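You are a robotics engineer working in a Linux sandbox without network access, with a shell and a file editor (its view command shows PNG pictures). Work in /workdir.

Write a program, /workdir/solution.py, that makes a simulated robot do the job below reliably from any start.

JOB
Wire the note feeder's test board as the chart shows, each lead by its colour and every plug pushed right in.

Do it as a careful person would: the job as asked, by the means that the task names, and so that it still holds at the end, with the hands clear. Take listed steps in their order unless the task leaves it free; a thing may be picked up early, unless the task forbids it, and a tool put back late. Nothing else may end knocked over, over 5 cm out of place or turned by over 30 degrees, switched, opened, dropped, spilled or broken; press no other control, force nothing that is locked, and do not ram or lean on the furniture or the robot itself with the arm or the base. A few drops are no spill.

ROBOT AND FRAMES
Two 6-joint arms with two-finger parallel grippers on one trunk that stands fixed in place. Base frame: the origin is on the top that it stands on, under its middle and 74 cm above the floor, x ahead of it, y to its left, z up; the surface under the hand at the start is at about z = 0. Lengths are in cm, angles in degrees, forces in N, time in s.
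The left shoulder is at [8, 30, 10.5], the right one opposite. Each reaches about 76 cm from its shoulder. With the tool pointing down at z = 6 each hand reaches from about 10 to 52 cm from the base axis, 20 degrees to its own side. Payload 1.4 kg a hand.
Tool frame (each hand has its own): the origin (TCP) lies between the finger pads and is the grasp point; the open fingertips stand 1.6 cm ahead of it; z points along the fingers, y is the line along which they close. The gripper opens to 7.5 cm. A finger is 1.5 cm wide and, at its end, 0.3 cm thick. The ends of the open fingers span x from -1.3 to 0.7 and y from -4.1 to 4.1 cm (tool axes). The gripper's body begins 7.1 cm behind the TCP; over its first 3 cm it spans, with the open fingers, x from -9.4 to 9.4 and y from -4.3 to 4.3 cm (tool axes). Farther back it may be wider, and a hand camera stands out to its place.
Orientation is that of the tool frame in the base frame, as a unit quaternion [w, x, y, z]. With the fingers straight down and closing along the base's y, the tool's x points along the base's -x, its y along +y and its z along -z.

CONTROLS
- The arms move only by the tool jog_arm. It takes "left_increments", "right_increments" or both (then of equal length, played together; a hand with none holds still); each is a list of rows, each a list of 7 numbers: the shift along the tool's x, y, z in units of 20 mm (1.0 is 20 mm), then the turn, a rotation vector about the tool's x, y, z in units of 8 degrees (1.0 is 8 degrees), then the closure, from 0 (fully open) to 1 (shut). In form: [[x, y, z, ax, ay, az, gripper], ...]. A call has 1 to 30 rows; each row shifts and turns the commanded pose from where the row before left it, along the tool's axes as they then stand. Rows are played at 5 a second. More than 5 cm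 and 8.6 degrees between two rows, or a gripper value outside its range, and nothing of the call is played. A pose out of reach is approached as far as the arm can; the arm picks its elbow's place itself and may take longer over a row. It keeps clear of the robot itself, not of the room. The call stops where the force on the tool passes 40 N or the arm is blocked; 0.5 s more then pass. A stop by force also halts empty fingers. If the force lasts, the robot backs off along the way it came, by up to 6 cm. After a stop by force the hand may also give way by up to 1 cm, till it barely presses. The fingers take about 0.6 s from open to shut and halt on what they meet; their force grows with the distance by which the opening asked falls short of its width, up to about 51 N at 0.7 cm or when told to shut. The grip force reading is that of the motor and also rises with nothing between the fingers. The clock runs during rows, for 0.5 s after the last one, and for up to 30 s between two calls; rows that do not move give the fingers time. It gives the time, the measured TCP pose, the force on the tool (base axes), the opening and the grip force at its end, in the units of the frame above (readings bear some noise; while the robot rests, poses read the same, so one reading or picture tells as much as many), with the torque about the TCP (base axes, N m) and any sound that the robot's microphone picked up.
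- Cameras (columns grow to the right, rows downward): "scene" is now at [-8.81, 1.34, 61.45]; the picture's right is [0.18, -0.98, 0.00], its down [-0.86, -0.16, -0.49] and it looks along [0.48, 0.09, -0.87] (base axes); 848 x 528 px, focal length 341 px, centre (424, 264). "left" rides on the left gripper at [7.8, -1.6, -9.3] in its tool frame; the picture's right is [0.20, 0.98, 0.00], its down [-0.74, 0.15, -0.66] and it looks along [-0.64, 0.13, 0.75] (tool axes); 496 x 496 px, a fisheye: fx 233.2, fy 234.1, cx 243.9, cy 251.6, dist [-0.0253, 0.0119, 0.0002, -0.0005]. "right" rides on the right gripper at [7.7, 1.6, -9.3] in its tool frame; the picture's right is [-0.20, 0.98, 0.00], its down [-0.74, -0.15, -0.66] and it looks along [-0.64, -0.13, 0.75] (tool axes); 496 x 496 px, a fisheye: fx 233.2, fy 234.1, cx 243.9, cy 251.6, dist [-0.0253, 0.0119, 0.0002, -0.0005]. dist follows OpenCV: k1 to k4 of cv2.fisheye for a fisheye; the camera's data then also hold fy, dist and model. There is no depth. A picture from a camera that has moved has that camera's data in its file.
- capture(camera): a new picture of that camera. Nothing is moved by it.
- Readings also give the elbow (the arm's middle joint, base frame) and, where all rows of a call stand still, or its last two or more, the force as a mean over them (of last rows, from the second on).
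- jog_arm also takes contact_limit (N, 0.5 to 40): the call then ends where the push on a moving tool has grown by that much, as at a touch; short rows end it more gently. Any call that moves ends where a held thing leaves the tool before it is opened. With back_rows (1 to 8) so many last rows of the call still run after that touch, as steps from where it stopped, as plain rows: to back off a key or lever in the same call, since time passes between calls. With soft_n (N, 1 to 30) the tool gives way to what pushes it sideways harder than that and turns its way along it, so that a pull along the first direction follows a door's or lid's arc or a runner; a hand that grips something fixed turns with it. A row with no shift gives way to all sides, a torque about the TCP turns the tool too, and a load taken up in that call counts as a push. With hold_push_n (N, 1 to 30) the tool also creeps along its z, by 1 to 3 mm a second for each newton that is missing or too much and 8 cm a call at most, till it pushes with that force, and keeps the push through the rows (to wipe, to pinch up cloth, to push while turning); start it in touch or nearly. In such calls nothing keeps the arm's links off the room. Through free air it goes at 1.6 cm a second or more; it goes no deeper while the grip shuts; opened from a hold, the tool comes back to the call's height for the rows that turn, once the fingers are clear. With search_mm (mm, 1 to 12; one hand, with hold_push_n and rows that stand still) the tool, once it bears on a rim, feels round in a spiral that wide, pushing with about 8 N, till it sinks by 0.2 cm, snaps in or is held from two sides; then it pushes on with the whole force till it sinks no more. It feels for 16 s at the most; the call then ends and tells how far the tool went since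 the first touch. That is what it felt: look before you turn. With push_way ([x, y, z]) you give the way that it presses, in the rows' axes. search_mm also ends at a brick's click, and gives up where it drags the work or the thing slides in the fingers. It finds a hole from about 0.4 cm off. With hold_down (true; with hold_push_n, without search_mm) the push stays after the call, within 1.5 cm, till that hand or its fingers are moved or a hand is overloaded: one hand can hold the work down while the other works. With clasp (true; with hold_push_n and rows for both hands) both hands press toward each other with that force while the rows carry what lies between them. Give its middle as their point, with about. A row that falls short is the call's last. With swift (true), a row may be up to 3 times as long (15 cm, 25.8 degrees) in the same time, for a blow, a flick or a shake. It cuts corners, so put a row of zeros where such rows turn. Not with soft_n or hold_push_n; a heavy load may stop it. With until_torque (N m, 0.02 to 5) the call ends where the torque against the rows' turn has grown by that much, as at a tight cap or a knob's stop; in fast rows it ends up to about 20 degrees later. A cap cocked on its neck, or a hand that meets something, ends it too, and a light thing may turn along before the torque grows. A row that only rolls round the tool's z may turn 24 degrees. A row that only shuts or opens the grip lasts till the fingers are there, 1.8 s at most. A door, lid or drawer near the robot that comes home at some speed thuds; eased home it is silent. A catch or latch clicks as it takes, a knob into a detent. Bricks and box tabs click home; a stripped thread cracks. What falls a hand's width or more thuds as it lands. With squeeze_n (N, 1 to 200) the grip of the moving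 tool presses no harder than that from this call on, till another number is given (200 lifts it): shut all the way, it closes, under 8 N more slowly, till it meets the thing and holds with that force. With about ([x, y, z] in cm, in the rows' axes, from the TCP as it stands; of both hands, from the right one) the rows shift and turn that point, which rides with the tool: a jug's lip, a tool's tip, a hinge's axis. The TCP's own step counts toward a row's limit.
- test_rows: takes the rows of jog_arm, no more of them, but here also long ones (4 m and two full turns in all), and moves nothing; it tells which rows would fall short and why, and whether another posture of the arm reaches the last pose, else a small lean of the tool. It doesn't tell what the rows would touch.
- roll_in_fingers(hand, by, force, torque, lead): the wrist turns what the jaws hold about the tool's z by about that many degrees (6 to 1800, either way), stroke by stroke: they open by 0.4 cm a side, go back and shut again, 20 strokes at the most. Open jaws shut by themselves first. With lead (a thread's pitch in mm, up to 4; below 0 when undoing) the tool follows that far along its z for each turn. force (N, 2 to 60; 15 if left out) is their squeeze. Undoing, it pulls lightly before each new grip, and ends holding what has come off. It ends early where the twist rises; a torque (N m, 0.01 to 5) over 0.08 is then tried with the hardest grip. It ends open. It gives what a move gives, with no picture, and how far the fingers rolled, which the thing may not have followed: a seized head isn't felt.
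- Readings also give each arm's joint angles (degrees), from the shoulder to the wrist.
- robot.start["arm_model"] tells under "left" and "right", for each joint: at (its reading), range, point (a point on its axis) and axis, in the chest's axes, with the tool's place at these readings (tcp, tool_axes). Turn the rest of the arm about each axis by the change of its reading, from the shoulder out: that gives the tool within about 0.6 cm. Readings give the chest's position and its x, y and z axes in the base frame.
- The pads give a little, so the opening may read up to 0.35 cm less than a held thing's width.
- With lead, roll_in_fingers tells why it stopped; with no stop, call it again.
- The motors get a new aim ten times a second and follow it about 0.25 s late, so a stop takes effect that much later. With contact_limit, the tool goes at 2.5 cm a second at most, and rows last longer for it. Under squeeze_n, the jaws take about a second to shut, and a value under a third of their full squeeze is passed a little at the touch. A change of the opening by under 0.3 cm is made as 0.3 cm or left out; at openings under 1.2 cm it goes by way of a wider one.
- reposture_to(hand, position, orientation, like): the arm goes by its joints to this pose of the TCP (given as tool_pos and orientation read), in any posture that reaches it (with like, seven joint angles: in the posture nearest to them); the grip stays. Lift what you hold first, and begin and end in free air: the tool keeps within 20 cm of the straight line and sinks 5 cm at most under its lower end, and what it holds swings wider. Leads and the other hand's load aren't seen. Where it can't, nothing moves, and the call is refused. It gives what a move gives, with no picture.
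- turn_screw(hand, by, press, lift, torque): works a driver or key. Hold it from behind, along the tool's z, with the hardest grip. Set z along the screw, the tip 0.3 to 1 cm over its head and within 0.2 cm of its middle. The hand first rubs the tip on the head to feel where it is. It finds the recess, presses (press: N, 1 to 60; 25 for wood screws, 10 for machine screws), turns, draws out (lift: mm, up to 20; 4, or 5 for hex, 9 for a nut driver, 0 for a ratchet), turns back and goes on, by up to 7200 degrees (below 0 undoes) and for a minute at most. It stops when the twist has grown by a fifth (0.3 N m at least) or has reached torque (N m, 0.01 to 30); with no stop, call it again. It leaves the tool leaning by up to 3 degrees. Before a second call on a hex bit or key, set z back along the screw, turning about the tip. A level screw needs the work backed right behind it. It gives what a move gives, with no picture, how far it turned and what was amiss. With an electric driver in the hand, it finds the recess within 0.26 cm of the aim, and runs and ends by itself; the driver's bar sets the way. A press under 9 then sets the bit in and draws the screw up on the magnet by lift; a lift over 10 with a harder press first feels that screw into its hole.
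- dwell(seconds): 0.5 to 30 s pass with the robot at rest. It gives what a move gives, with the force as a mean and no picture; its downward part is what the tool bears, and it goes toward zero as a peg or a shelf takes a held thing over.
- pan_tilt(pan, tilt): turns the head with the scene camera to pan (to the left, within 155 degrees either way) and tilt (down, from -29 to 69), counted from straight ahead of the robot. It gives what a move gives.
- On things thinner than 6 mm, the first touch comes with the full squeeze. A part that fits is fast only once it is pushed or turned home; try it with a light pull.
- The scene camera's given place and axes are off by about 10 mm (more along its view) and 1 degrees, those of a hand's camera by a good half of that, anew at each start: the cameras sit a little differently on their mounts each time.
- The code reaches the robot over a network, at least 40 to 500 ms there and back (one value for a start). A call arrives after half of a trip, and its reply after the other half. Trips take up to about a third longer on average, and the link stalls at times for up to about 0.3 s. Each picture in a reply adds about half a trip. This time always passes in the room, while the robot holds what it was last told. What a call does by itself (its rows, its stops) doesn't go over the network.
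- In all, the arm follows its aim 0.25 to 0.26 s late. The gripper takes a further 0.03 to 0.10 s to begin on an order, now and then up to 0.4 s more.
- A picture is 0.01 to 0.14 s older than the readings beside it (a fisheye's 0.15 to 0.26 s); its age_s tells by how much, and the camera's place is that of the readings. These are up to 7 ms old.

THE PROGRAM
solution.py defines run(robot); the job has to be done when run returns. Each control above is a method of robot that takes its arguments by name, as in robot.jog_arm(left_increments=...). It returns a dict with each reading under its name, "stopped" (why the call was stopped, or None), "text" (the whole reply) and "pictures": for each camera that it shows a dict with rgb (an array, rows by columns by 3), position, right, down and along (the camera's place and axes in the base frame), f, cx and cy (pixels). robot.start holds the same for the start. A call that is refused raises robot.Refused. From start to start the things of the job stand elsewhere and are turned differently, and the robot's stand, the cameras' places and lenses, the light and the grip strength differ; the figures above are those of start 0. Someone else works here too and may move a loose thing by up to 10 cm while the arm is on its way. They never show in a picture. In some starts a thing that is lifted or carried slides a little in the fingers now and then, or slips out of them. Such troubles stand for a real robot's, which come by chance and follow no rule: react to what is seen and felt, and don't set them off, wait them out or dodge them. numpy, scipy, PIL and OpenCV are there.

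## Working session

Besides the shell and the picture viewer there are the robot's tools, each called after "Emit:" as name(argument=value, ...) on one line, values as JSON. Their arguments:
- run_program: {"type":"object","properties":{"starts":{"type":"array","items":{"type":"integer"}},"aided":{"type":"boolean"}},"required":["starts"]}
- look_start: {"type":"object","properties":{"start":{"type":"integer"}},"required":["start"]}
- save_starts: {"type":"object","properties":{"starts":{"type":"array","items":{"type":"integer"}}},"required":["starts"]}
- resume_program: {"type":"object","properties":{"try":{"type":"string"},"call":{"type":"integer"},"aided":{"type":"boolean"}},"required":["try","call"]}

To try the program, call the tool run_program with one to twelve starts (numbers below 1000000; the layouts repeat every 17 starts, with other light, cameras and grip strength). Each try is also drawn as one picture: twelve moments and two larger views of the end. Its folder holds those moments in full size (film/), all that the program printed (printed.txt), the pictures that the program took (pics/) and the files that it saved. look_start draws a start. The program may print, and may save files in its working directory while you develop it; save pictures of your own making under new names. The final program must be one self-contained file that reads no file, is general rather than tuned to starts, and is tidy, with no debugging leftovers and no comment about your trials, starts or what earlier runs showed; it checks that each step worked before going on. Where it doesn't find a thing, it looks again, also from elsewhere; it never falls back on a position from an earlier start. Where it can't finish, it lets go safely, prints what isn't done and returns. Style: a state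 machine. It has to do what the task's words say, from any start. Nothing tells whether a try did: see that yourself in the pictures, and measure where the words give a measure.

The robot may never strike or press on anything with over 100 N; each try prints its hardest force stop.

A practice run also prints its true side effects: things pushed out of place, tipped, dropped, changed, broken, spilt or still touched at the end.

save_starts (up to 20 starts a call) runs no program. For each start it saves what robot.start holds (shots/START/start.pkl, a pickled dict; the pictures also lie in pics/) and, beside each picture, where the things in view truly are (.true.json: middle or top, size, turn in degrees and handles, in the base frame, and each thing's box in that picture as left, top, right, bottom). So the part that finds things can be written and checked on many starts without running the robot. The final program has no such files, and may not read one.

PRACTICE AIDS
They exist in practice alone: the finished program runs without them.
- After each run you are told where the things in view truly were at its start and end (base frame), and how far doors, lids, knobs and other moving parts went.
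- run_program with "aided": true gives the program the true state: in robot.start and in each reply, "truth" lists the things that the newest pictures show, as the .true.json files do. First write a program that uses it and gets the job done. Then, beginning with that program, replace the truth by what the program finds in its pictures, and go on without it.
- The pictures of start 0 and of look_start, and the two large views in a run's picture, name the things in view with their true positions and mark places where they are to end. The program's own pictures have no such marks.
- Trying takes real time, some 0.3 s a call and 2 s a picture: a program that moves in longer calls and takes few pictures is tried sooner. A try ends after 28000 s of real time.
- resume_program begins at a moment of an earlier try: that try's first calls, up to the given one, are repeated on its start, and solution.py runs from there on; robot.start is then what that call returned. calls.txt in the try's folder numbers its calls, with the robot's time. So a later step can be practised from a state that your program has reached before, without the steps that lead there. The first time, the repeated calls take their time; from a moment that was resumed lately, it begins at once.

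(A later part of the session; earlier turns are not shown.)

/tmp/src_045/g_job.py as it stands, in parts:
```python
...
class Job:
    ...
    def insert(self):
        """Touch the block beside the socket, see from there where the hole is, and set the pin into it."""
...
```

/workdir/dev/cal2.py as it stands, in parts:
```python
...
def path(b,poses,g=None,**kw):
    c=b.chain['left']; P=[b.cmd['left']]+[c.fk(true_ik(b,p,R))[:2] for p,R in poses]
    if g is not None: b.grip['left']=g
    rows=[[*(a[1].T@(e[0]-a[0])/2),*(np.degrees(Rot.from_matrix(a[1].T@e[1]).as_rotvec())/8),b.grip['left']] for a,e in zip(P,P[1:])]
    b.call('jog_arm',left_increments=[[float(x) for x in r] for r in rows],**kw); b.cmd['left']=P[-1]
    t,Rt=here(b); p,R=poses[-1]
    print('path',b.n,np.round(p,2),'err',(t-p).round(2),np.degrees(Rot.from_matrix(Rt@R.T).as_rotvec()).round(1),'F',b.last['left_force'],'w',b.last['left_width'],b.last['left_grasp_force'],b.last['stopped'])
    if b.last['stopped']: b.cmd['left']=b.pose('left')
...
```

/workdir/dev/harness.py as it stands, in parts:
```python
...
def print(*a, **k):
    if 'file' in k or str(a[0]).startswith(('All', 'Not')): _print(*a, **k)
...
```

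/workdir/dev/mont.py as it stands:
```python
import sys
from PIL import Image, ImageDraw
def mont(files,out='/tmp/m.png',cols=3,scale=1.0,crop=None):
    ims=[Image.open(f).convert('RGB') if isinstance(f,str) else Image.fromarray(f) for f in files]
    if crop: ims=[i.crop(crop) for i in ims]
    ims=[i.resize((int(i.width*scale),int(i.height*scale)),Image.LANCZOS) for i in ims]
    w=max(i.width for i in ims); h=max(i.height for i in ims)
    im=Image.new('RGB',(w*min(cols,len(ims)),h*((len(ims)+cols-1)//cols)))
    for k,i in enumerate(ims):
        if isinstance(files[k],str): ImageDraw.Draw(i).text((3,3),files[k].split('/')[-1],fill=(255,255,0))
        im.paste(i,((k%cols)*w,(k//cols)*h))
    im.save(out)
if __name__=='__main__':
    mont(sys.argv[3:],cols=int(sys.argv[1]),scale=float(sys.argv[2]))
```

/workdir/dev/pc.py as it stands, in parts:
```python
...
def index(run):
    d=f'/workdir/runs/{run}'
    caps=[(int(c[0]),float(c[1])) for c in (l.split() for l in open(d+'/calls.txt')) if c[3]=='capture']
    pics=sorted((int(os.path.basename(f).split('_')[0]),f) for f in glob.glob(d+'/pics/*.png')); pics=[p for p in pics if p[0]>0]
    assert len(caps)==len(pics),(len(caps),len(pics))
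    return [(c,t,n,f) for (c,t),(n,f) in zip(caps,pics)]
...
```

```bash
cd /workdir; cat dev/pc.py dev/t58.py dev/t59.py dev/t57.py dev/mk403.py dev/build.sh; cat runs/045_start513/printed.txt | head -40
```

```text
"""pc.py run calls [-s scale -c cols -k crop]: pictures of these calls of a clean run"""
import sys,glob,os,argparse,numpy as np
from PIL import Image, ImageDraw
sys.path.insert(0,'/workdir/dev'); from mont import mont
def index(run):
    d=f'/workdir/runs/{run}'
    caps=[(int(c[0]),float(c[1])) for c in (l.split() for l in open(d+'/calls.txt')) if c[3]=='capture']
    pics=sorted((int(os.path.basename(f).split('_')[0]),f) for f in glob.glob(d+'/pics/*.png')); pics=[p for p in pics if p[0]>0]
    assert len(caps)==len(pics),(len(caps),len(pics))
    return [(c,t,n,f) for (c,t),(n,f) in zip(caps,pics)]
if __name__=='__main__':
    ap=argparse.ArgumentParser(); ap.add_argument('run'); ap.add_argument('calls'); ap.add_argument('-c',type=int,default=4); ap.add_argument('-s',type=float,default=0.7); ap.add_argument('-k',default=None); ap.add_argument('-g',type=float,default=0.7); ap.add_argument('-m',default='left,right,scene'); ap.add_argument('-l',action='store_true')
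    a=ap.parse_args(); want=set()
    for part in a.calls.split(','):
        lo,_,hi=part.partition('-'); want|=set(range(int(lo),int(hi or lo)+1))
    ims=[]; told=[]
    for c,t,n,f in index(a.run):
        cam=f.split('_')[-1][:-4]
        if c in want and cam in a.m:
            told.append(f'{c}@{t:.0f}{cam[0]}')
            if a.l: continue
            x=np.array(Image.open(f).convert('RGB'))/255.
            if cam!='scene': x=np.rot90(x,2)
            im=Image.fromarray((x**a.g*255).astype(np.uint8))
            if a.k: im=im.crop(eval(a.k))
            im=im.resize((int(im.width*a.s),int(im.height*a.s)),Image.LANCZOS)
            ImageDraw.Draw(im).text((3,3),f'{c} {cam[0]} {t:.0f}s',fill=(255,255,0)); ims.append(np.array(im))
    if ims: mont(ims,cols=a.c,out='/tmp/m.png')
    print(' '.join(told))
exec(open('/workdir/dev/t57.py').read().split("if __name__")[0])
run=sys.argv[1]
A,B,TB=recal(run)
def note(*a): pass
pickle.dump(({h:A[h].errors for h in A},(*B.centre[:2],B.yaw)),open(f'/tmp/cal_{run}.pkl','wb'))
A['left'].width=2.4
V=plain_views(run,'left',A,60)
W={'BATTERY +':'red','SWITCH IN':'red','SWITCH OUT':'yellow','BUTTON IN':'yellow','BUTTON OUT':'blue','MOTOR +':'blue','BATTERY -':'black','MOTOR -':'black'}
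for v in V:
    out=[]
    for s in sys.argv[2:]:
        hole=B.socket(s); sight=hole-v.p
        if not v.sees(hole[None]+UP)[0] or np.linalg.norm(sight)>36: continue
        block = hole + box((-1, 1), (-1, 1), (-2, -0.15))
        belief = Plug(hole + (PLUG_FACE + 0.3) * UP, -UP, 0.06, 1).loosen(0.4, 0, UP)
        plug = observe(v, W[s], belief, [block])
        if plug: out.append((s, 'dist %.1f'%np.linalg.norm(sight), 'dz %.2f'%unit(sight)[2], np.round(plug.at(PLUG_FACE)-hole,2), round(plug.quality,2)))
    if out: print(v.call, out)
exec(open('/workdir/dev/off.py').read())
run=sys.argv[1]; s=run.split('start')[1]
st=pickle.load(open(f'/workdir/shots/{s}/start.pkl','rb')); rob=Fake(st); A={h:Arm(rob,h) for h in('left','right')}
E,b=pickle.load(open(f'/tmp/cal_{run}.pkl','rb')); B=Board(*b)
for h in A: A[h].errors=E[h]
A['left'].width=2.4
W={'BATTERY +':'red','SWITCH IN':'red','SWITCH OUT':'yellow','BUTTON IN':'yellow','BUTTON OUT':'blue','MOTOR +':'blue','BATTERY -':'black','MOTOR -':'black'}
ims=[]
for item in sys.argv[2:]:
    n,s=item.split(':'); n=int(n)
    v=plain_views(run,'left',A,n,n)[0]
    hole=B.socket(s)
    block = hole + box((-1, 1), (-1, 1), (-2, -0.15))
    belief = Plug(hole + (PLUG_FACE + 0.3) * UP, -UP, 0.06, 1).loosen(0.4, 0, UP)
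    plug = observe(v, W[s], belief, [block])
    ims.append(draw(v,[],size=64,zoom=5,centre=hole+UP)); ims.append(draw(v,[plug or belief],size=64,zoom=5,centre=hole+UP))
    print(n,s,plug and plug.at(PLUG_FACE)-hole)
rows=[np.hstack(ims[i:i+4]+[0*ims[0]]*(4-len(ims[i:i+4]))) for i in range(0,len(ims),4)]
Image.fromarray(np.vstack(rows)).save('/tmp/m.png')
exec(open('/workdir/dev/off.py').read())
import time
def note(*a): print(*[np.round(x,2) if not isinstance(x,str) else x for x in a])
def recal(run,verbose=True):
    s=run.split('start')[1]
    st=pickle.load(open(f'/workdir/shots/{s}/start.pkl','rb')); rob=Fake(st); A={h:Arm(rob,h) for h in('left','right')}
    T=json.load(open(f'/workdir/shots/{s}/pics/000_scene.true.json'))['things']; b=[t for t in T if 'board' in t['name']][0]; TB=Board(*b['centre'][:2],b['yaw'])
    sv=plain_views(run,'scene',{},1,30)[-1]
    B,_=locate_board(sv,np.array([32.0,15,0]),45,range(-180,0,3))
    for h,n in(('left',14),('right',12)):
        A[h].width=4.0; V=plain_views(run,h,A,1,90)[:n]; t=time.time()
        B=fit_arm(A[h],V,B,h=='left'); print(h,round(time.time()-t,1),'s',TB.local(B.centre),B.yaw-TB.yaw)
    return A,B,TB
if __name__=='__main__':
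    for run in sys.argv[1:]: recal(run)
exec(open('/workdir/dev/off.py').read())
import base64
st=pickle.load(open('/workdir/shots/403/start.pkl','rb')); rob=Fake(st)
job=Job(rob); E,b=pickle.load(open('/tmp/cal_038_start403.pkl','rb'))
job.left.errors,job.right.errors=E['left'],E['right']
sv=plain_views('038_start403','scene',{},1,30)[-1]
job.wiring,foot=read_chart(sv)
B0,_=locate_board(sv,np.array([32.0,15,0]),45,range(-180,0,3)); B=Board(*b); foot.centre+=B.centre-B0.centre
job.room=Room(B,foot,(job.left,job.right))
for c in('black','yellow'):
    for n in job.wiring[c]: job.room.seated[n]=c; job.home.add(n)
job.todo=['red','red','blue','blue']; job.colour='red'; job.socket='BATTERY +'
job.left.load=REAR_GRASP.copy().loosen(0.15,3); job.left.opening=0.0; job.right.opening=2.4
job.trailing=job.free_spot(B.socket(job.socket))
def _plain(x):
    if isinstance(x, Fake): return ('$robot',)
    if isinstance(x, (Arm, Chain, Board, Room, Plug, Job)): return ('$' + type(x).__name__, {k: _plain(v) for k, v in vars(x).items() if k != 'survey'})
    if isinstance(x, dict): return {k: _plain(v) for k, v in x.items()}
    if isinstance(x, (list, tuple)): return type(x)(_plain(v) for v in x)
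    return x
print('RESUME =',{0:base64.b64encode(zlib.compress(pickle.dumps(('dev_start',_plain(job))))).decode()})
print('''def dev_start(self):
    for a in (self.left, self.right):
        a.wait(); a.q = a.reading; a.reset_aim()
    self.closing = self.left.pose()[1][:, 1] * (1, 1, 0); self.closing = unit(self.closing); self.sides_tried = [self.closing]
    self.again = self.approach
    return self.insert
Job.dev_start = dev_start''')
#!/bin/bash
# build.sh clean : the program alone;  build.sh [python lines...] : with the development harness
cd /workdir
if [ "$1" = clean ]; then cat src/[a-z]_*.py | grep -v '#D$' > solution.py; else cat src/[a-z]_*.py dev/harness.py > solution.py; for l in "$@"; do echo "$l" >> solution.py; done; fi
python3 -c "import ast;ast.parse(open('/workdir/solution.py').read())"
insert: the pin does not enter socket MOTOR -
insert: the pin does not enter socket MOTOR -
check: no plug is seen standing in socket BUTTON IN
find: no loose yellow plug is to be seen
find: no loose yellow plug is to be seen
find: the left arm was stopped on its way
find: no loose yellow plug is to be seen
find: no loose yellow plug is to be seen
find: no loose yellow plug is to be seen
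pick: the left hand shut to 0.0 cm, not on a plug's body
find: no loose yellow plug is to be seen
pick: the left camera does not show the yellow plug where it was
pick: the left hand shut to 0.0 cm, not on a plug's body
pick: the left camera does not show the yellow plug where it was
pick: the left camera does not show the yellow plug where it was
find: no loose yellow plug is to be seen
find: no loose yellow plug is to be seen
find: no loose yellow plug is to be seen
find: no loose yellow plug is to be seen
find: no loose yellow plug is to be seen
find: no loose yellow plug is to be seen
find: no loose yellow plug is to be seen
find: no loose yellow plug is to be seen
find: no loose yellow plug is to be seen
find: no loose yellow plug is to be seen
find: no loose yellow plug is to be seen
find: no loose yellow plug is to be seen
find: no loose yellow plug is to be seen
find: no loose yellow plug is to be seen
find: no loose yellow plug is to be seen
find: no loose yellow plug is to be seen
Not done: no plug was seen right in at BUTTON IN.
```

```bash
cd /workdir; cat dev/harness.py dev/off.py dev/res.py; ls runs/045_start513 | head; sed -n 810,850p runs/045_start513/calls.txt | cut -c1-220
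```

```text
# ---- development harness
import pickle, time as _time, base64, zlib, traceback
class Logged:
    def __init__(s, robot):
        s._r = robot; s.start = robot.start; s.Refused = robot.Refused; s.log = []; s.n = 0; s.clock = 0; s.truth = []; s.keep('start', {}, robot.start)
    def keep(s, name, kw, r):
        s.last = r; s.clock = r.get('time', s.clock)
        for p in r.get('pictures', {}).values(): p['tag'] = s.n
        if r.get('pictures'): s.truth = r.get('truth', [])
        r = dict(r); r.pop('text', None)
        if r.get('stopped'): note('!! stopped', r['stopped'])
        if any('reach' in k for k in r): note('!! reach', [k for k in r if 'reach' in k])
        if 'pictures' in r: r['pictures'] = {c: {k: v for k, v in p.items() if k != 'rgb'} for c, p in r['pictures'].items()}
        s.log.append((name, kw, r))
    def __getattr__(s, name):
        if name.startswith('__'): raise AttributeError(name)
        def call(**kw):
            r = getattr(s._r, name)(**kw); s.n += 1; s.keep(name, kw, r)
            return r
        return call
    def save(s): pickle.dump(s.log, open('log.pkl', 'wb')); pickle.dump(_fits, open('fits.pkl', 'wb')); pickle.dump(_states, open('states.pkl', 'wb'))
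def truth(r, name): return [t for t in r.get('truth', []) if name in t['name']]
_notes = open('notes.txt', 'w'); _fits = []; _states = {}; _tb = {}
def note(*a):
    with np.printoptions(suppress=True, precision=2, linewidth=200): print(*[round(float(x), 2) if isinstance(x, (float, np.floating)) else x for x in a], file=_notes, flush=True)
def keep_fit(view, belief, fit, screens, colour, seen):
    _fits.append((view.tag, colour, view.p, view.R, belief.centre, belief.axis, belief.doubt.copy(), fit.centre, fit.axis, list(screens), seen))
def _true_board(job):
    for t in job.robot.truth:
        if 'board' in t['name']: _tb['b'] = Board(*t['centre'][:2], t['yaw'])
    if 'b' not in _tb:
        for t in truth(job.robot.start, 'board'): _tb['b'] = Board(*t['centre'][:2], t['yaw'])
    return _tb.get('b')
def true_plug(job, plug):
    """belief minus truth, in the board's axes"""
    T = [np.array(t['centre']) for t in job.robot.truth if t['name'] == job.colour + ' plug']; B = _true_board(job)
    if not T or B is None: return None
    return min((job.room.board.local(plug.at(0.15)) - B.local(t) for t in T), key=np.linalg.norm)
def true_tip(job):
    T = [t for t in job.robot.truth if t['name'] == job.colour + ' plug']; B = _true_board(job)
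    if not T or B is None: return None
    t = min(T, key=lambda t: math.dist(t['centre'], B.socket(job.socket)))
    return B.local(np.array(t['centre'])) - (*SOCKETS[job.socket], 7.2), t.get('tilt')
def _plain(x):
    if isinstance(x, Logged): return ('$robot',)
    if hasattr(x, '__self__') and isinstance(x.__self__, Job): return ('$method', x.__name__)
    if isinstance(x, (Arm, Chain, Board, Room, Plug, Job)): return ('$' + type(x).__name__, {k: _plain(v) for k, v in vars(x).items() if k != 'survey'})
    if isinstance(x, dict): return {k: _plain(v) for k, v in x.items()}
    if isinstance(x, (list, tuple)): return type(x)(_plain(v) for v in x)
    return x
def _alive(x, robot):
    if isinstance(x, tuple) and x and isinstance(x[0], str) and x[0].startswith('$'):
        if x[0] == '$robot': return robot
        if x[0] == '$method': return x
        o = object.__new__(globals()[x[0][1:]]); vars(o).update({k: _alive(v, robot) for k, v in x[1].items()}); return o
    if isinstance(x, dict): return {k: _alive(v, robot) for k, v in x.items()}
    if isinstance(x, (list, tuple)): return type(x)(_alive(v, robot) for v in x)
    return x
class _Enough(Exception): pass
LIMIT = 99; RESUME = None
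def checkpoint(job, state):
    _states[job.robot.n] = pickle.dumps((state.__name__, _plain(job)))
    if job.room and len(job.home) >= LIMIT: raise _Enough
def run(robot):
    r = Logged(robot)
    try:
        if RESUME:
            name, plain = pickle.loads(zlib.decompress(base64.b64decode(RESUME[min(RESUME, key=lambda t: abs(t - robot.start['time']))]))); job = _alive(plain, r); job.survey = getattr(job, name)
            if getattr(job, 'again', None): job.again = getattr(job, job.again[1])
            for k, v in DEFAULTS.items(): vars(job).setdefault(k, v)
            for a in (job.left, job.right): vars(a).setdefault('aim_known', True)
            job.room.arms = (job.left, job.right)
            if MORE: globals()['LIMIT'] = len(job.home) + MORE
        else: job = Job(r)
        job.run()
    except _Enough: pass
    except Exception: note(traceback.format_exc()); raise
    finally: r.save()
DEFAULTS = {}; MORE = 0
def keep_cand(*a): pass
_print = print
def print(*a, **k):
    if 'file' in k or str(a[0]).startswith(('All', 'Not')): _print(*a, **k)
ONLY = None
def restrict(job):
    if ONLY:
        for c in job.todo[:job.todo.index(ONLY[0])]:
            for n in job.wiring[c]: job.room.seated[n] = c
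        job.todo = [c for c in job.todo if c in ONLY]
"""offline helpers: load sources and logs"""
import glob, pickle, os, sys, json
from PIL import Image, ImageDraw
for _f in sorted(glob.glob('/workdir/src/[a-z]_*.py')): exec(compile(open(_f).read(), _f, 'exec'))
from mont import mont
def note(*a): pass
def keep_fit(*a): pass
def keep_cand(*a): pass
np.set_printoptions(suppress=True, linewidth=170, precision=2)
def truth(r, name): return [t for t in r.get('truth', []) if name in t['name']]
def loadlog(run):
    d = glob.glob(f'/workdir/runs/{run}')[0]
    log = pickle.load(open(d + '/log.pkl', 'rb'))
    files = {c: sorted(glob.glob(f'{d}/pics/*_{c}.png'), key=lambda f: int(os.path.basename(f).split('_')[0])) for c in ('left', 'right', 'scene')}
    for c in files:
        P = [r['pictures'][c] for n, kw, r in log if c in r.get('pictures', {})]
        assert len(P) <= len(files[c]), (c, len(P), len(files[c]))
        for p, f in zip(P, files[c][len(files[c]) - len(P):]):
            if 'rgb' not in p: p['rgb'] = cv2.imread(f)[..., ::-1].copy()
    return log
class Fake:
    def __init__(s, start): s.start = start
def replay(run):
    log = loadlog(run); rob = Fake(log[0][2]); A = {h: Arm(rob, h) for h in ('left', 'right')}; V = []
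    for i, (n, kw, r) in enumerate(log):
        if 'left_tool_pos' in r:
            for a in A.values(): a.read(r)
        if n == 'capture':
            c = kw['camera']; v = View(r['pictures'][c], A.get(c)); v.cam = c; v.truth = r.get('truth', []); v.call = i; v.raw = r['pictures'][c]; V.append(v)
    return A, V, log
def show(a, g=0.8): return ((np.asarray(a) / 255.) ** g * 255).astype(np.uint8)
def draw(v, plugs, size=110, zoom=4, g=0.7, centre=None, img=None):
    c = v.project(plugs[0].centre if centre is None else centre).round().astype(int); h = size // 2
    src = show(v.rgb, g) if img is None else np.repeat(np.uint8(img * 255)[..., None], 3, 2)
    pad = cv2.copyMakeBorder(src, 300, 300, 300, 300, cv2.BORDER_CONSTANT); c = np.clip(c, -200, 700)
    im = cv2.resize(pad[c[1] + 300 - h:c[1] + 300 + h, c[0] + 300 - h:c[0] + 300 + h], None, fx=zoom, fy=zoom, interpolation=cv2.INTER_CUBIC)
    for P, col in zip(plugs, [(0, 255, 0), (255, 0, 255), (0, 255, 255), (255, 255, 255)] * 3):
        pts = outline(v, np.r_[P.centre, P.axis][None])[0][0]; ok = getattr(P, 'seen', np.ones(len(pts), bool))
        for x, o in zip((v.project(pts) - c + h + 0.5) * zoom - 0.5, ok): cv2.circle(im, tuple(x.round().astype(int)), 1, col if o else (90, 90, 255), -1)
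    return np.ascontiguousarray(np.rot90(im, 2))
import zlib
def states(run):
    d = glob.glob(f'/workdir/runs/{run}')[0]; return pickle.load(open(d + '/states.pkl', 'rb'))
def posed(run):
    """views of a state-machine run with that run's last calibration"""
    A, V, log = replay(run); S = states(run); name, plain = pickle.loads(S[max(S)]); j = plain[1]
    for h in A: A[h].errors = j[h][1]['errors']
    b = j['room'][1]['board'][1]; B = Board(*b['centre'][:2], b['yaw'])
    for v in V:
        v.tag = v.call
        if v.arm: v.update(); v.cache.pop('clear', None)
    t = truth(log[0][2], 'board'); TB = Board(*t[0]['centre'][:2], t[0]['yaw']) if t else None
    return A, V, log, B, TB
def alive(x):
    if isinstance(x, tuple) and x and isinstance(x[0], str) and x[0].startswith('$'):
        if x[0] in ('$robot', '$method'): return x
        o = object.__new__(globals()[x[0][1:]]); vars(o).update({k: alive(v) for k, v in x[1].items()}); return o
    if isinstance(x, dict): return {k: alive(v) for k, v in x.items()}
    if isinstance(x, (list, tuple)): return type(x)(alive(v) for v in x)
    return x
def job_at(S, call):
    k = max(k for k in S if k <= call); name, plain = pickle.loads(S[k]); return name, alive(plain)
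def restrict(j): pass
def plain_views(run, cam, A, lo=1, hi=10**9):
    """views of a clean-build run, from its pics folder"""
    out = []
    for f in sorted(glob.glob(f'/workdir/runs/{run}/pics/*_{cam}.png'), key=lambda f: int(os.path.basename(f).split('_')[0])):
        n = int(os.path.basename(f).split('_')[0])
        if lo <= n <= hi:
            p = json.load(open(f[:-3] + 'json')); p['rgb'] = cv2.imread(f)[..., ::-1].copy(); p['tag'] = n; arm = A.get(cam)
            if arm:
                raw = View(p); tool = raw.R @ arm.mount[1].T; e = arm.errors; arm.errors = 0 * e
                q = arm.solve(raw.p - tool @ arm.mount[0], tool, margin=-90); arm.errors = e
                if q is not None: arm.reading = arm.q = q
            v = View(p, arm); v.call = n; v.cam = cam; out.append(v)
    return out
"""res.py run:call ... -> prints a RESUME line (keyed by the robot's time at that call)"""
import sys,pickle,zlib,base64,glob
R={}
for a in sys.argv[1:]:
    run,call=a.split(':'); d=glob.glob(f'/workdir/runs/{run}')[0]; S=pickle.load(open(d+'/states.pkl','rb')); log=pickle.load(open(d+'/log.pkl','rb'))
    t=next(r['time'] for n,k,r in log[int(call)::-1] if 'time' in r); R[t]=base64.b64encode(zlib.compress(S[int(call)])).decode()
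print('RESUME='+repr(R))
calls.txt
film
film.png
pics
printed.txt
solution.py
810 1493.9 s jog_arm
811 1495.4 s jog_arm
812 1496.9 s jog_arm
813 1498.4 s jog_arm
814 1503.1 s jog_arm
815 1508.8 s jog_arm
816 1510.1 s jog_arm
817 1511.0 s jog_arm
818 1511.2 s capture
819 1513.6 s jog_arm
820 1514.5 s jog_arm
821 1514.7 s capture
822 1516.5 s jog_arm
823 1519.2 s jog_arm
824 1519.4 s capture
825 1522.4 s jog_arm
826 1522.6 s capture
827 1527.1 s jog_arm
828 1527.3 s capture
829 1528.9 s jog_arm
830 1529.1 s capture
831 1531.3 s jog_arm
832 1532.2 s jog_arm
833 1536.2 s jog_arm
834 1536.4 s capture
835 1541.2 s jog_arm
836 1541.4 s capture
837 1544.9 s jog_arm
838 1545.0 s capture
839 1551.3 s jog_arm
840 1551.5 s capture
841 1553.1 s jog_arm
842 1554.0 s jog_arm
843 1554.9 s jog_arm
844 1559.7 s jog_arm
845 1565.3 s jog_arm
846 1565.5 s capture
847 1568.6 s jog_arm
848 1568.8 s capture
849 1572.3 s jog_arm
850 1572.5 s capture
```

```bash
cd /workdir; time python3 dev/t58.py 045_start513 'BUTTON IN' 2>&1 | tail -40; python3 - <<'E'
import sys; sys.path.insert(0,'dev')
from pc import index
print([(c,n) for c,t,n,f in index('045_start513') if 780<=c<=850])
E
```

```text
  pass left 14 86 0.58
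  pass left 14 88 0.56
  pass left 14 88 0.56
  pass left 14 88 0.56
  pass left 14 88 0.56
  calibrated left 14 88 0.77 [ 0.19  0.34  0.19 -0.21 -0.16  0.8   0.   -0.13 -0.04 -1.5  -1.86  2.26  0.    0.    0.16 -0.14 -0.54  0.    0.26  0.12  0.43  0.36  0.27]
left 10.1 s [0.58 0.53 0.  ] -0.4080003811154569
  pass right 11 69 0.64
  pass right 12 95 0.61
  pass right 12 93 0.62
  pass right 12 95 0.6
  pass right 12 95 0.61
  calibrated right 12 95 0.7 [ 0.27  0.21  0.04 -0.86 -1.18 -0.18  0.04  0.5   0.19  0.81  1.3   0.72  0.56 -0.46  0.42 -0.35 -0.84  0.    0.01 -0.31  0.38  0.11 -0.31]
right 9.4 s [0.58 0.53 0.  ] -0.4080003811154569
530 [('BUTTON IN', 'dist 16.9', 'dz -0.62', array([ 0.08, -0.05,  0.29]), np.float64(-0.0))]
540 [('BUTTON IN', 'dist 32.6', 'dz -0.29', array([ 0.26,  0.06, -0.14]), np.float64(0.18))]
545 [('BUTTON IN', 'dist 32.1', 'dz -0.21', array([ 0.35,  0.09, -0.01]), np.float64(0.23))]
553 [('BUTTON IN', 'dist 32.7', 'dz -0.26', array([ 0.29,  0.07, -0.12]), np.float64(0.28))]
596 [('BUTTON IN', 'dist 23.7', 'dz -0.53', array([0.3 , 0.05, 0.37]), np.float64(0.2))]
624 [('BUTTON IN', 'dist 23.6', 'dz -0.44', array([0.33, 0.09, 0.28]), np.float64(0.25))]
646 [('BUTTON IN', 'dist 26.4', 'dz -0.91', array([0.31, 0.14, 1.2 ]), np.float64(0.38))]
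664 [('BUTTON IN', 'dist 30.6', 'dz -0.94', array([ 0.08, -0.03,  1.45]), np.float64(0.26))]
666 [('BUTTON IN', 'dist 29.3', 'dz -0.97', array([ 0.12, -0.03,  1.51]), np.float64(0.22))]
673 [('BUTTON IN', 'dist 28.6', 'dz -0.98', array([ 0.11, -0.05,  1.38]), np.float64(0.13))]
677 [('BUTTON IN', 'dist 22.8', 'dz -0.55', array([0.3 , 0.18, 0.55]), np.float64(0.55))]
706 [('BUTTON IN', 'dist 22.7', 'dz -0.47', array([0.3 , 0.23, 0.42]), np.float64(0.42))]
773 [('BUTTON IN', 'dist 10.8', 'dz -0.75', array([ 0.05, -0.05,  0.02]), np.float64(0.02))]
775 [('BUTTON IN', 'dist 11.2', 'dz -0.71', array([ 0.06, -0.05,  0.24]), np.float64(0.02))]
799 [('BUTTON IN', 'dist 14.0', 'dz -0.74', array([ 0.07, -0.09,  0.41]), np.float64(0.02))]
804 [('BUTTON IN', 'dist 26.0', 'dz -0.61', array([ 0.25,  0.06, -0.34]), np.float64(0.14))]
852 [('BUTTON IN', 'dist 16.8', 'dz -0.66', array([ 0.13, -0.27, -0.1 ]), np.float64(0.5))]
854 [('BUTTON IN', 'dist 14.5', 'dz -0.51', array([ 0.13, -0.36, -0.11]), np.float64(0.54))]
857 [('BUTTON IN', 'dist 15.3', 'dz -0.48', array([ 0.16, -0.38, -0.09]), np.float64(0.53))]
879 [('BUTTON IN', 'dist 18.4', 'dz -0.52', array([ 0.13, -0.39,  0.  ]), np.float64(0.54))]
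897 [('BUTTON IN', 'dist 32.6', 'dz -0.58', array([-0.06,  0.1 , -0.9 ]), np.float64(0.26))]
[(781, 841), (788, 848), (792, 852), (794, 854), (796, 857), (818, 879), (821, 882), (824, 885), (826, 887), (828, 889), (830, 891), (834, 895), (836, 897), (838, 899), (840, 902), (846, 908), (848, 910), (850, 912)]
real	0m59.914s
user	0m54.468s
sys	0m3.976s
```

```bash
cd /workdir; python3 dev/t59.py 045_start513 '885:BUTTON IN' '887:BUTTON IN' '889:BUTTON IN' '891:BUTTON IN' '895:BUTTON IN' '897:BUTTON IN' '899:BUTTON IN' '902:BUTTON IN'; cp /tmp/m.png /tmp/m1.png;  python3 dev/pc.py 045_start513 818-840 -c 5 -s 0.7
```

```text
885 BUTTON IN None
887 BUTTON IN None
889 BUTTON IN None
891 BUTTON IN None
895 BUTTON IN None
897 BUTTON IN [-0.06  0.1  -0.9 ]
899 BUTTON IN None
902 BUTTON IN None
818@1511l 821@1515l 824@1519l 826@1523l 828@1527l 830@1529l 834@1536l 836@1541l 838@1545l 840@1552l
```

View /tmp/m1.png

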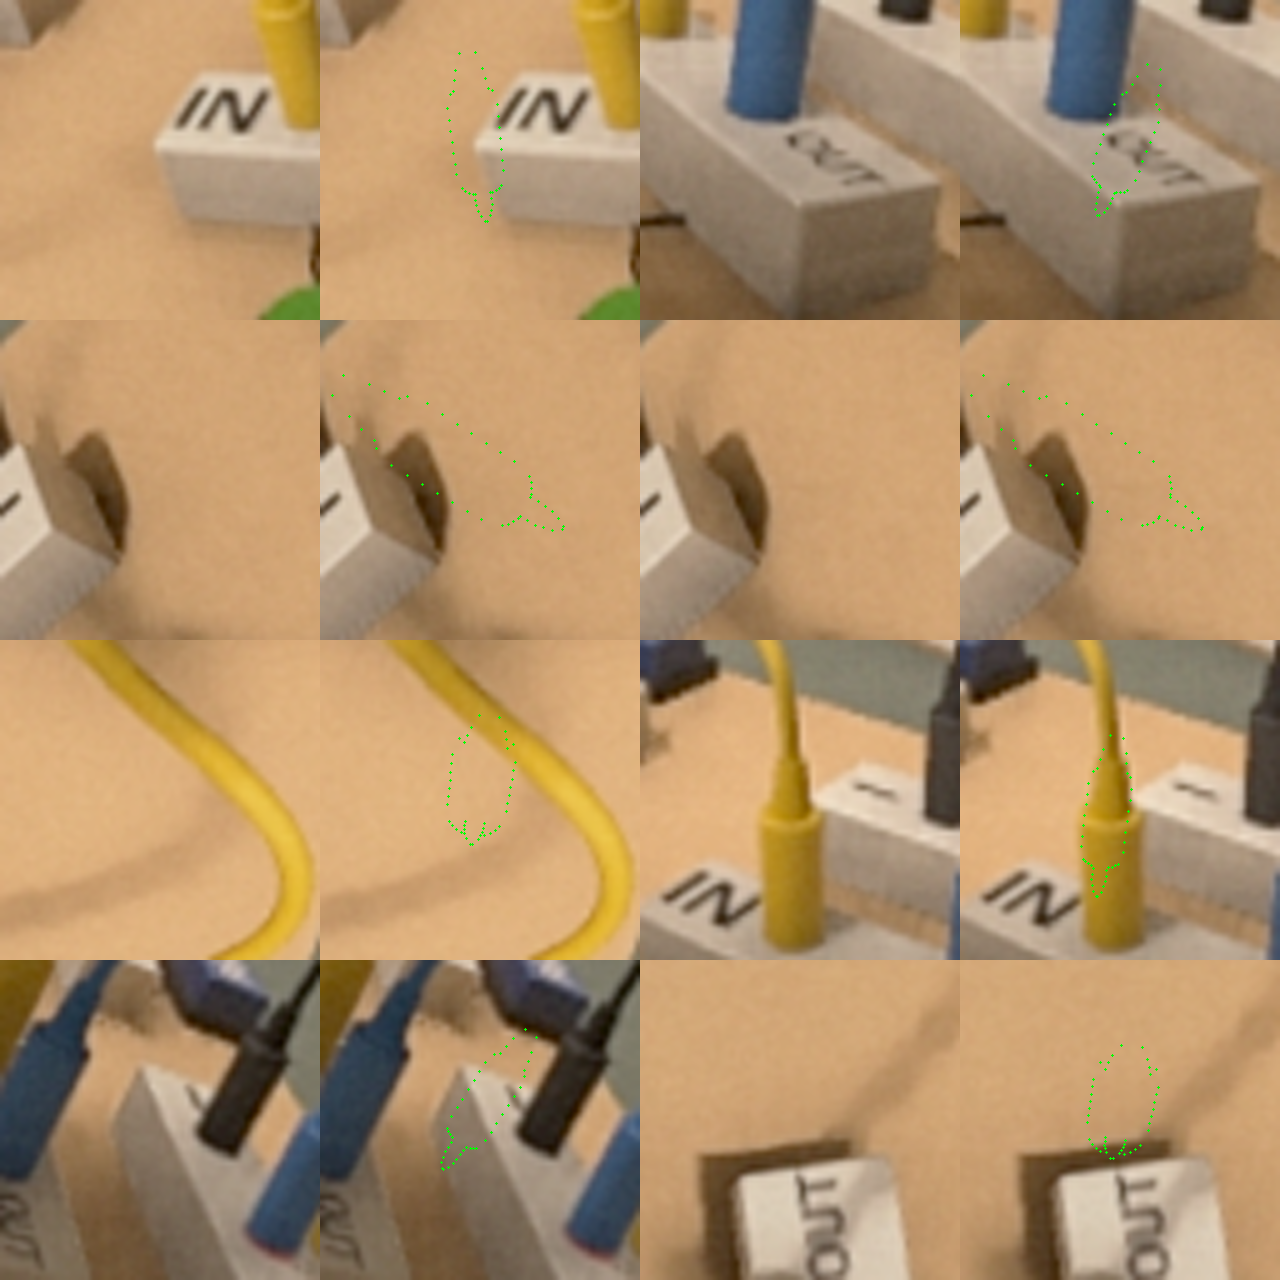

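View /tmp/m.png

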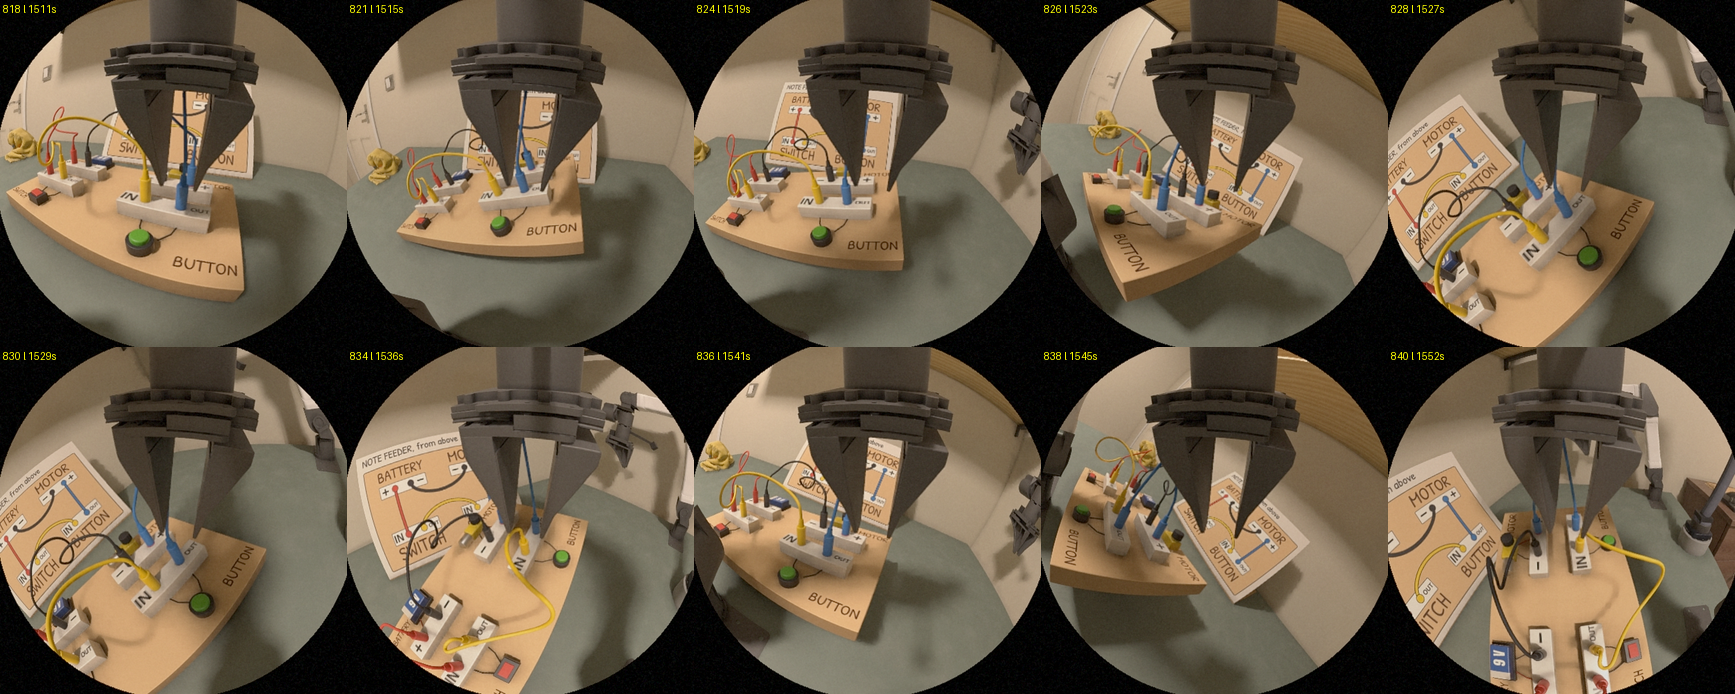

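```bash
cd /workdir; python3 dev/pc.py 045_start513 792,794,796,818,821,824,826,828,834 -c 3 -s 1.5 -k "(80,30,420,370)"; ls runs/045_start513/film; sed -n 795,812p runs/045_start513/calls.txt
```

```text
792@1460l 794@1465l 796@1470l 818@1511l 821@1515l 824@1519l 826@1523l 828@1527l 834@1536l
00_0s.png
01_76s.png
02_148s.png
03_292s.png
04_565s.png
05_779s.png
06_1071s.png
07_1322s.png
08_1815s.png
09_2481s.png
10_2754s.png
11_3185s.png
795 1469.6 s jog_arm
796 1469.8 s capture
797 1471.4 s jog_arm
798 1472.9 s jog_arm
799 1474.5 s jog_arm
800 1476.0 s jog_arm
801 1477.5 s jog_arm
802 1479.0 s jog_arm
803 1480.5 s jog_arm
804 1485.2 s jog_arm
805 1486.3 s jog_arm
806 1487.6 s jog_arm
807 1489.3 s jog_arm
808 1490.9 s jog_arm
809 1492.4 s jog_arm
810 1493.9 s jog_arm
811 1495.4 s jog_arm
812 1496.9 s jog_arm
```

View /tmp/m.png

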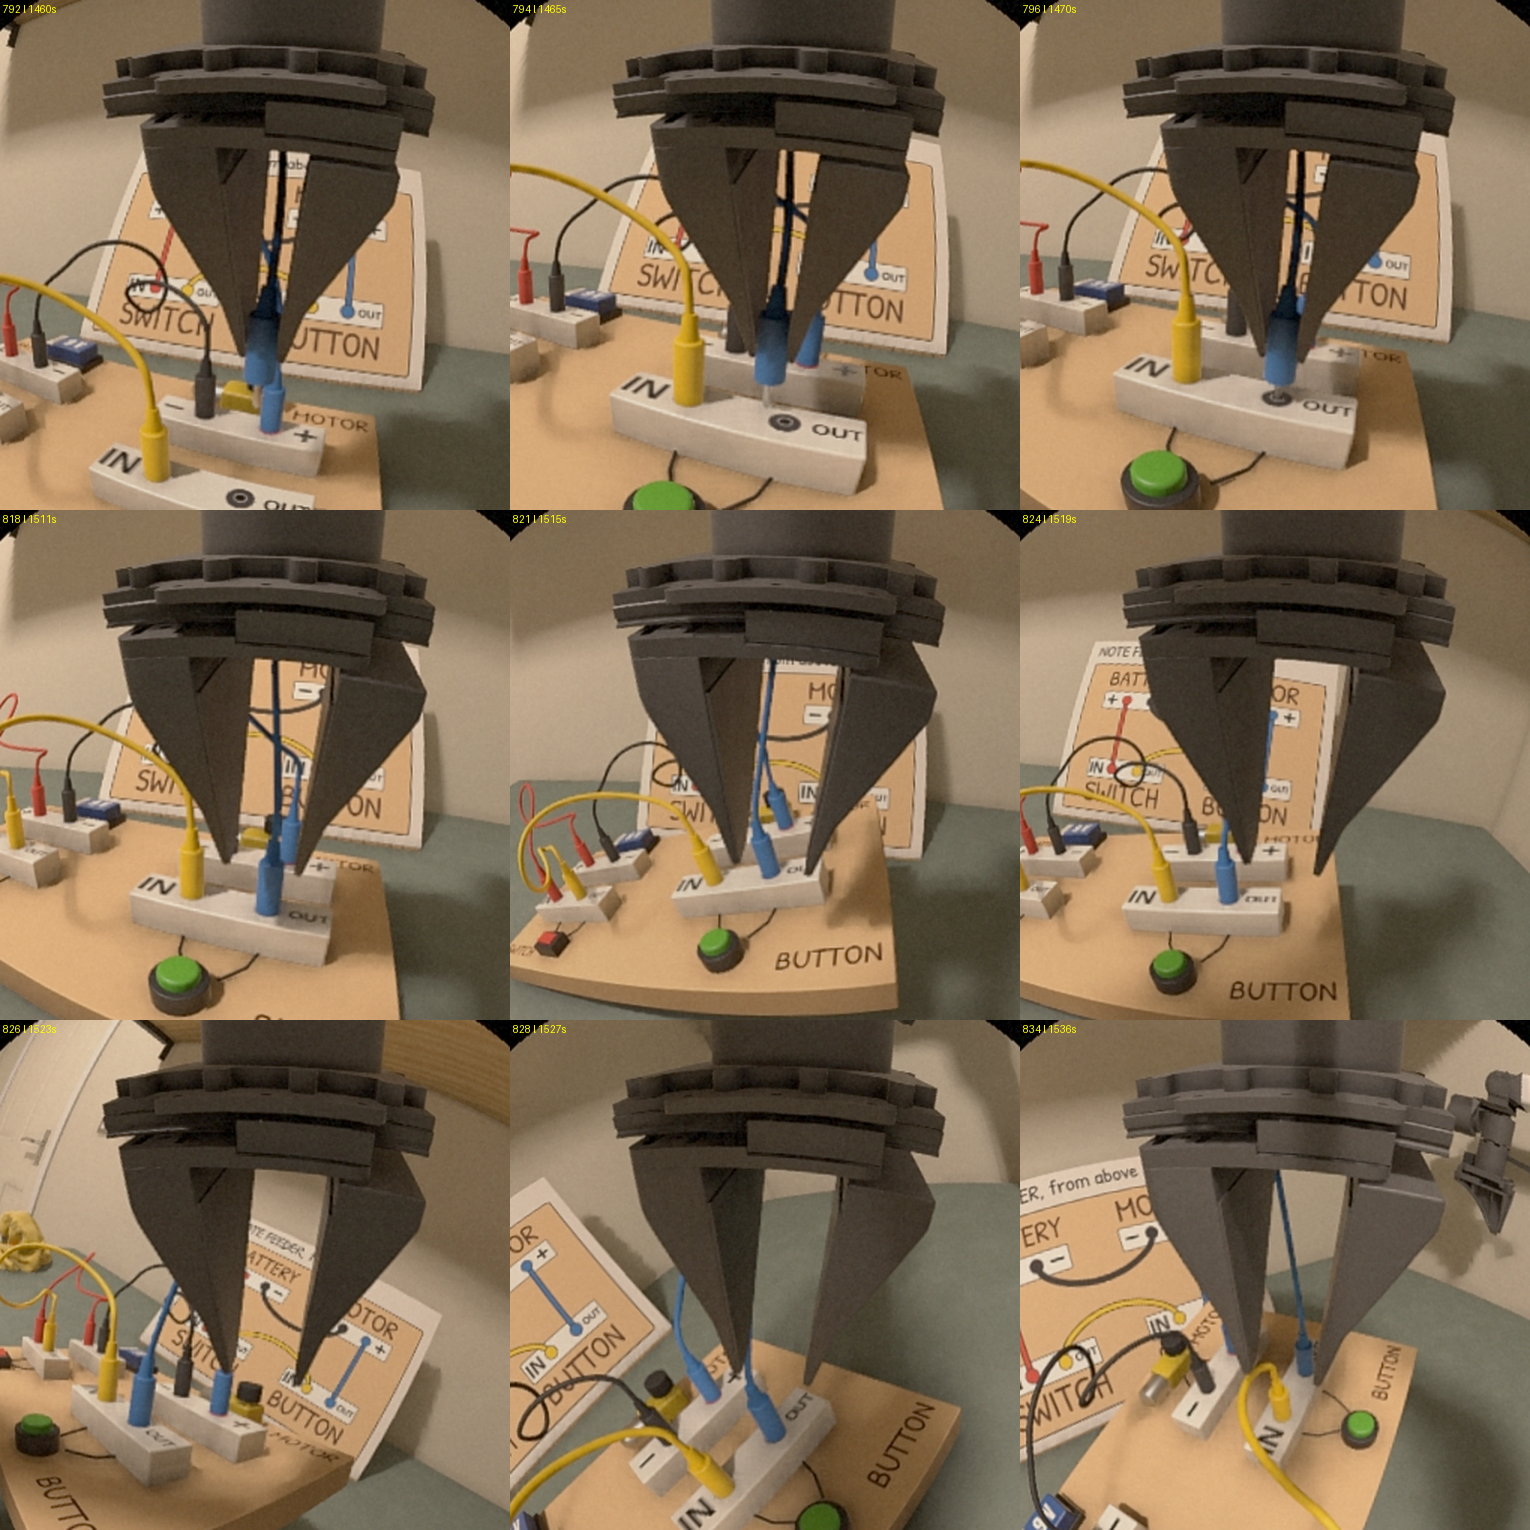

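```bash
cd /workdir; cat runs/045_start517/printed.txt; wc -l runs/045_start517/calls.txt; time python3 dev/t58.py 045_start517 'SWITCH OUT' 2>&1 | tail -45; python3 - <<'E'
import sys; sys.path.insert(0,'dev')
from pc import index
print([(c,n) for c,t,n,f in index('045_start517') if f.endswith('left.png') and c>200])
E
```

```text
retake: the left hand shut to 0.0 cm, not on a plug's body
All eight plugs are in.
860 runs/045_start517/calls.txt
  pass left 13 89 0.61
  pass left 14 97 0.6
  pass left 14 97 0.6
  pass left 14 97 0.6
  pass left 14 97 0.6
  calibrated left 14 97 0.82 [ 0.1   0.    0.19 -0.31  0.4  -0.47 -0.   -0.27 -0.29 -0.72  1.32 -0.33 -0.    0.   -0.04 -0.12 -0.16 -0.    0.11 -0.07  0.36  0.33  0.09]
left 11.4 s [-0.4   0.26  0.  ] 0.5909691974086257
  pass right 12 80 0.77
  pass right 12 93 0.64
  pass right 12 93 0.64
  pass right 12 93 0.64
  pass right 12 93 0.64
  calibrated right 12 93 1.01 [ 0.06  0.26 -0.2   0.25 -0.35  0.1   0.97  0.99  0.35  0.77  1.31 -2.04  1.34  0.37  0.43  0.13 -0.61  0.04 -0.2  -0.39 -0.01 -0.06 -0.04]
right 9.3 s [-0.4   0.26  0.  ] 0.5909691974086257
334 [('SWITCH OUT', 'dist 13.7', 'dz -0.65', array([-0.06,  0.04, -0.03]), np.float64(0.08))]
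336 [('SWITCH OUT', 'dist 14.2', 'dz -0.63', array([-0.14,  0.1 ,  1.4 ]), np.float64(0.28))]
338 [('SWITCH OUT', 'dist 14.2', 'dz -0.63', array([ 0.04, -0.01,  1.34]), np.float64(0.26))]
341 [('SWITCH OUT', 'dist 14.2', 'dz -0.63', array([ 0.1 , -0.04,  1.4 ]), np.float64(0.28))]
343 [('SWITCH OUT', 'dist 13.8', 'dz -0.62', array([ 0.08, -0.03,  1.2 ]), np.float64(0.24))]
388 [('SWITCH OUT', 'dist 19.2', 'dz -0.84', array([-0.05,  0.02,  0.27]), np.float64(-0.02))]
393 [('SWITCH OUT', 'dist 29.4', 'dz -0.68', array([0.13, 0.41, 0.76]), np.float64(0.3))]
395 [('SWITCH OUT', 'dist 25.1', 'dz -0.69', array([0.04, 0.31, 1.02]), np.float64(0.46))]
397 [('SWITCH OUT', 'dist 29.7', 'dz -0.73', array([-0.02,  0.33,  0.75]), np.float64(0.37))]
603 [('SWITCH OUT', 'dist 35.0', 'dz -0.68', array([ 0.48,  0.04, -0.12]), np.float64(0.15))]
605 [('SWITCH OUT', 'dist 31.8', 'dz -0.68', array([ 0.26, -0.1 ,  0.09]), np.float64(0.03))]
609 [('SWITCH OUT', 'dist 18.1', 'dz -0.59', array([ 0.01, -0.04,  0.55]), np.float64(0.21))]
621 [('SWITCH OUT', 'dist 18.5', 'dz -0.55', array([ 0.02, -0.06,  1.09]), np.float64(0.05))]
661 [('SWITCH OUT', 'dist 16.9', 'dz -0.77', array([0.14, 0.3 , 0.22]), np.float64(0.11))]
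806 [('SWITCH OUT', 'dist 22.5', 'dz -0.48', array([-0.25,  0.14,  0.67]), np.float64(0.32))]
859 [('SWITCH OUT', 'dist 28.3', 'dz -0.44', array([-0.29,  0.16,  0.8 ]), np.float64(0.3))]
861 [('SWITCH OUT', 'dist 26.3', 'dz -0.33', array([-0.23,  0.13,  0.67]), np.float64(0.31))]
863 [('SWITCH OUT', 'dist 26.9', 'dz -0.31', array([-0.26,  0.14,  0.73]), np.float64(0.36))]
886 [('SWITCH OUT', 'dist 28.9', 'dz -0.37', array([-0.23,  0.14,  0.8 ]), np.float64(0.32))]
897 [('SWITCH OUT', 'dist 20.8', 'dz -0.76', array([0.01, 0.55, 0.4 ]), np.float64(0.34))]
900 [('SWITCH OUT', 'dist 27.5', 'dz -0.87', array([0.  , 0.45, 0.36]), np.float64(0.23))]
912 [('SWITCH OUT', 'dist 26.2', 'dz -0.90', array([0.03, 0.52, 0.19]), np.float64(0.28))]
914 [('SWITCH OUT', 'dist 26.2', 'dz -0.90', array([0.03, 0.52, 0.19]), np.float64(0.28))]
[(202, 236), (205, 239), (207, 242), (209, 244), (211, 246), (235, 271), (238, 275), (242, 279), (245, 282), (251, 288), (254, 292), (270, 309), (272, 311), (274, 313), (283, 322), (292, 332), (294, 334), (296, 336), (298, 338), (300, 341), (302, 343), (345, 388), (348, 391), (350, 393), (352, 395), (354, 397), (356, 399), (361, 405), (374, 418), (376, 420), (380, 425), (383, 428), (389, 434), (393, 438), (409, 455), (411, 457), (413, 459), (422, 468), (425, 471), (427, 474), (429, 476), (465, 513), (468, 516), (470, 518), (474, 522), (476, 524), (482, 530), (485, 534), (501, 550), (503, 552), (505, 554), (512, 561), (521, 571), (523, 573), (525, 575), (549, 600), (552, 603), (554, 605), (558, 609), (561, 612), (569, 621), (573, 625), (590, 642), (592, 644), (594, 646), (604, 657), (608, 661), (610, 663), (612, 665), (614, 667), (649, 703), (652, 706), (656, 710), (661, 715), (670, 725), (678, 733), (693, 748), (695, 750), (697, 753), (705, 761), (713, 769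), (715, 771), (717, 773), (749, 806), (752, 809), (754, 811), (758, 815), (760, 817), (766, 823), (769, 826), (783, 841), (785, 843), (787, 845), (797, 855), (801, 859), (803, 861), (805, 863), (827, 886), (831, 890), (834, 893), (838, 897), (841, 900), (845, 904), (848, 907), (851, 910), (853, 912), (855, 914)]
real	0m33.832s
user	0m32.361s
sys	0m1.023s
```

```bash
cd /workdir; python3 dev/pc.py 045_start517 292-361 -c 4 -s 1.5 -k "(110,120,390,400)" -m left; sed -n 302,362p runs/045_start517/calls.txt | awk '{printf "%s:%s:%s ", $1,$2,substr($4,1,3)}'
```

```text
292@600l 294@605l 296@610l 298@616l 300@621l 302@626l 345@703l 348@709l 350@712l 352@716l 354@720l 356@724l 361@732l
302:625.9:cap 303:627.8:jog 304:629.5:jog 305:631.1:jog 306:632.8:jog 307:634.5:jog 308:636.2:jog 309:640.3:jog 310:641.5:jog 311:642.8:jog 312:644.7:jog 313:646.4:jog 314:648.0:jog 315:649.7:jog 316:651.4:jog 317:652.8:jog 318:654.3:jog 319:658.6:jog 320:660.2:jog 321:661.5:jog 322:663.4:jog 323:665.0:jog 324:666.5:jog 325:668.0:jog 326:669.4:jog 327:670.9:jog 328:672.4:jog 329:673.9:jog 330:678.6:jog 331:679.9:jog 332:681.1:jog 333:682.8:jog 334:684.5:jog 335:686.0:jog 336:687.5:jog 337:688.9:jog 338:690.4:jog 339:691.9:jog 340:693.4:jog 341:698.5:jog 342:699.8:jog 343:701.9:jog 344:703.0:jog 345:703.3:cap 346:706.0:jog 347:708.6:jog 348:709.0:cap 349:712.0:jog 350:712.4:cap 351:715.4:jog 352:715.7:cap 353:719.1:jog 354:719.5:cap 355:723.5:jog 356:723.8:cap 357:727.0:jog 358:728.9:jog 359:730.4:jog 360:731.9:jog 361:732.2:cap 362:735.9:jog 
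```

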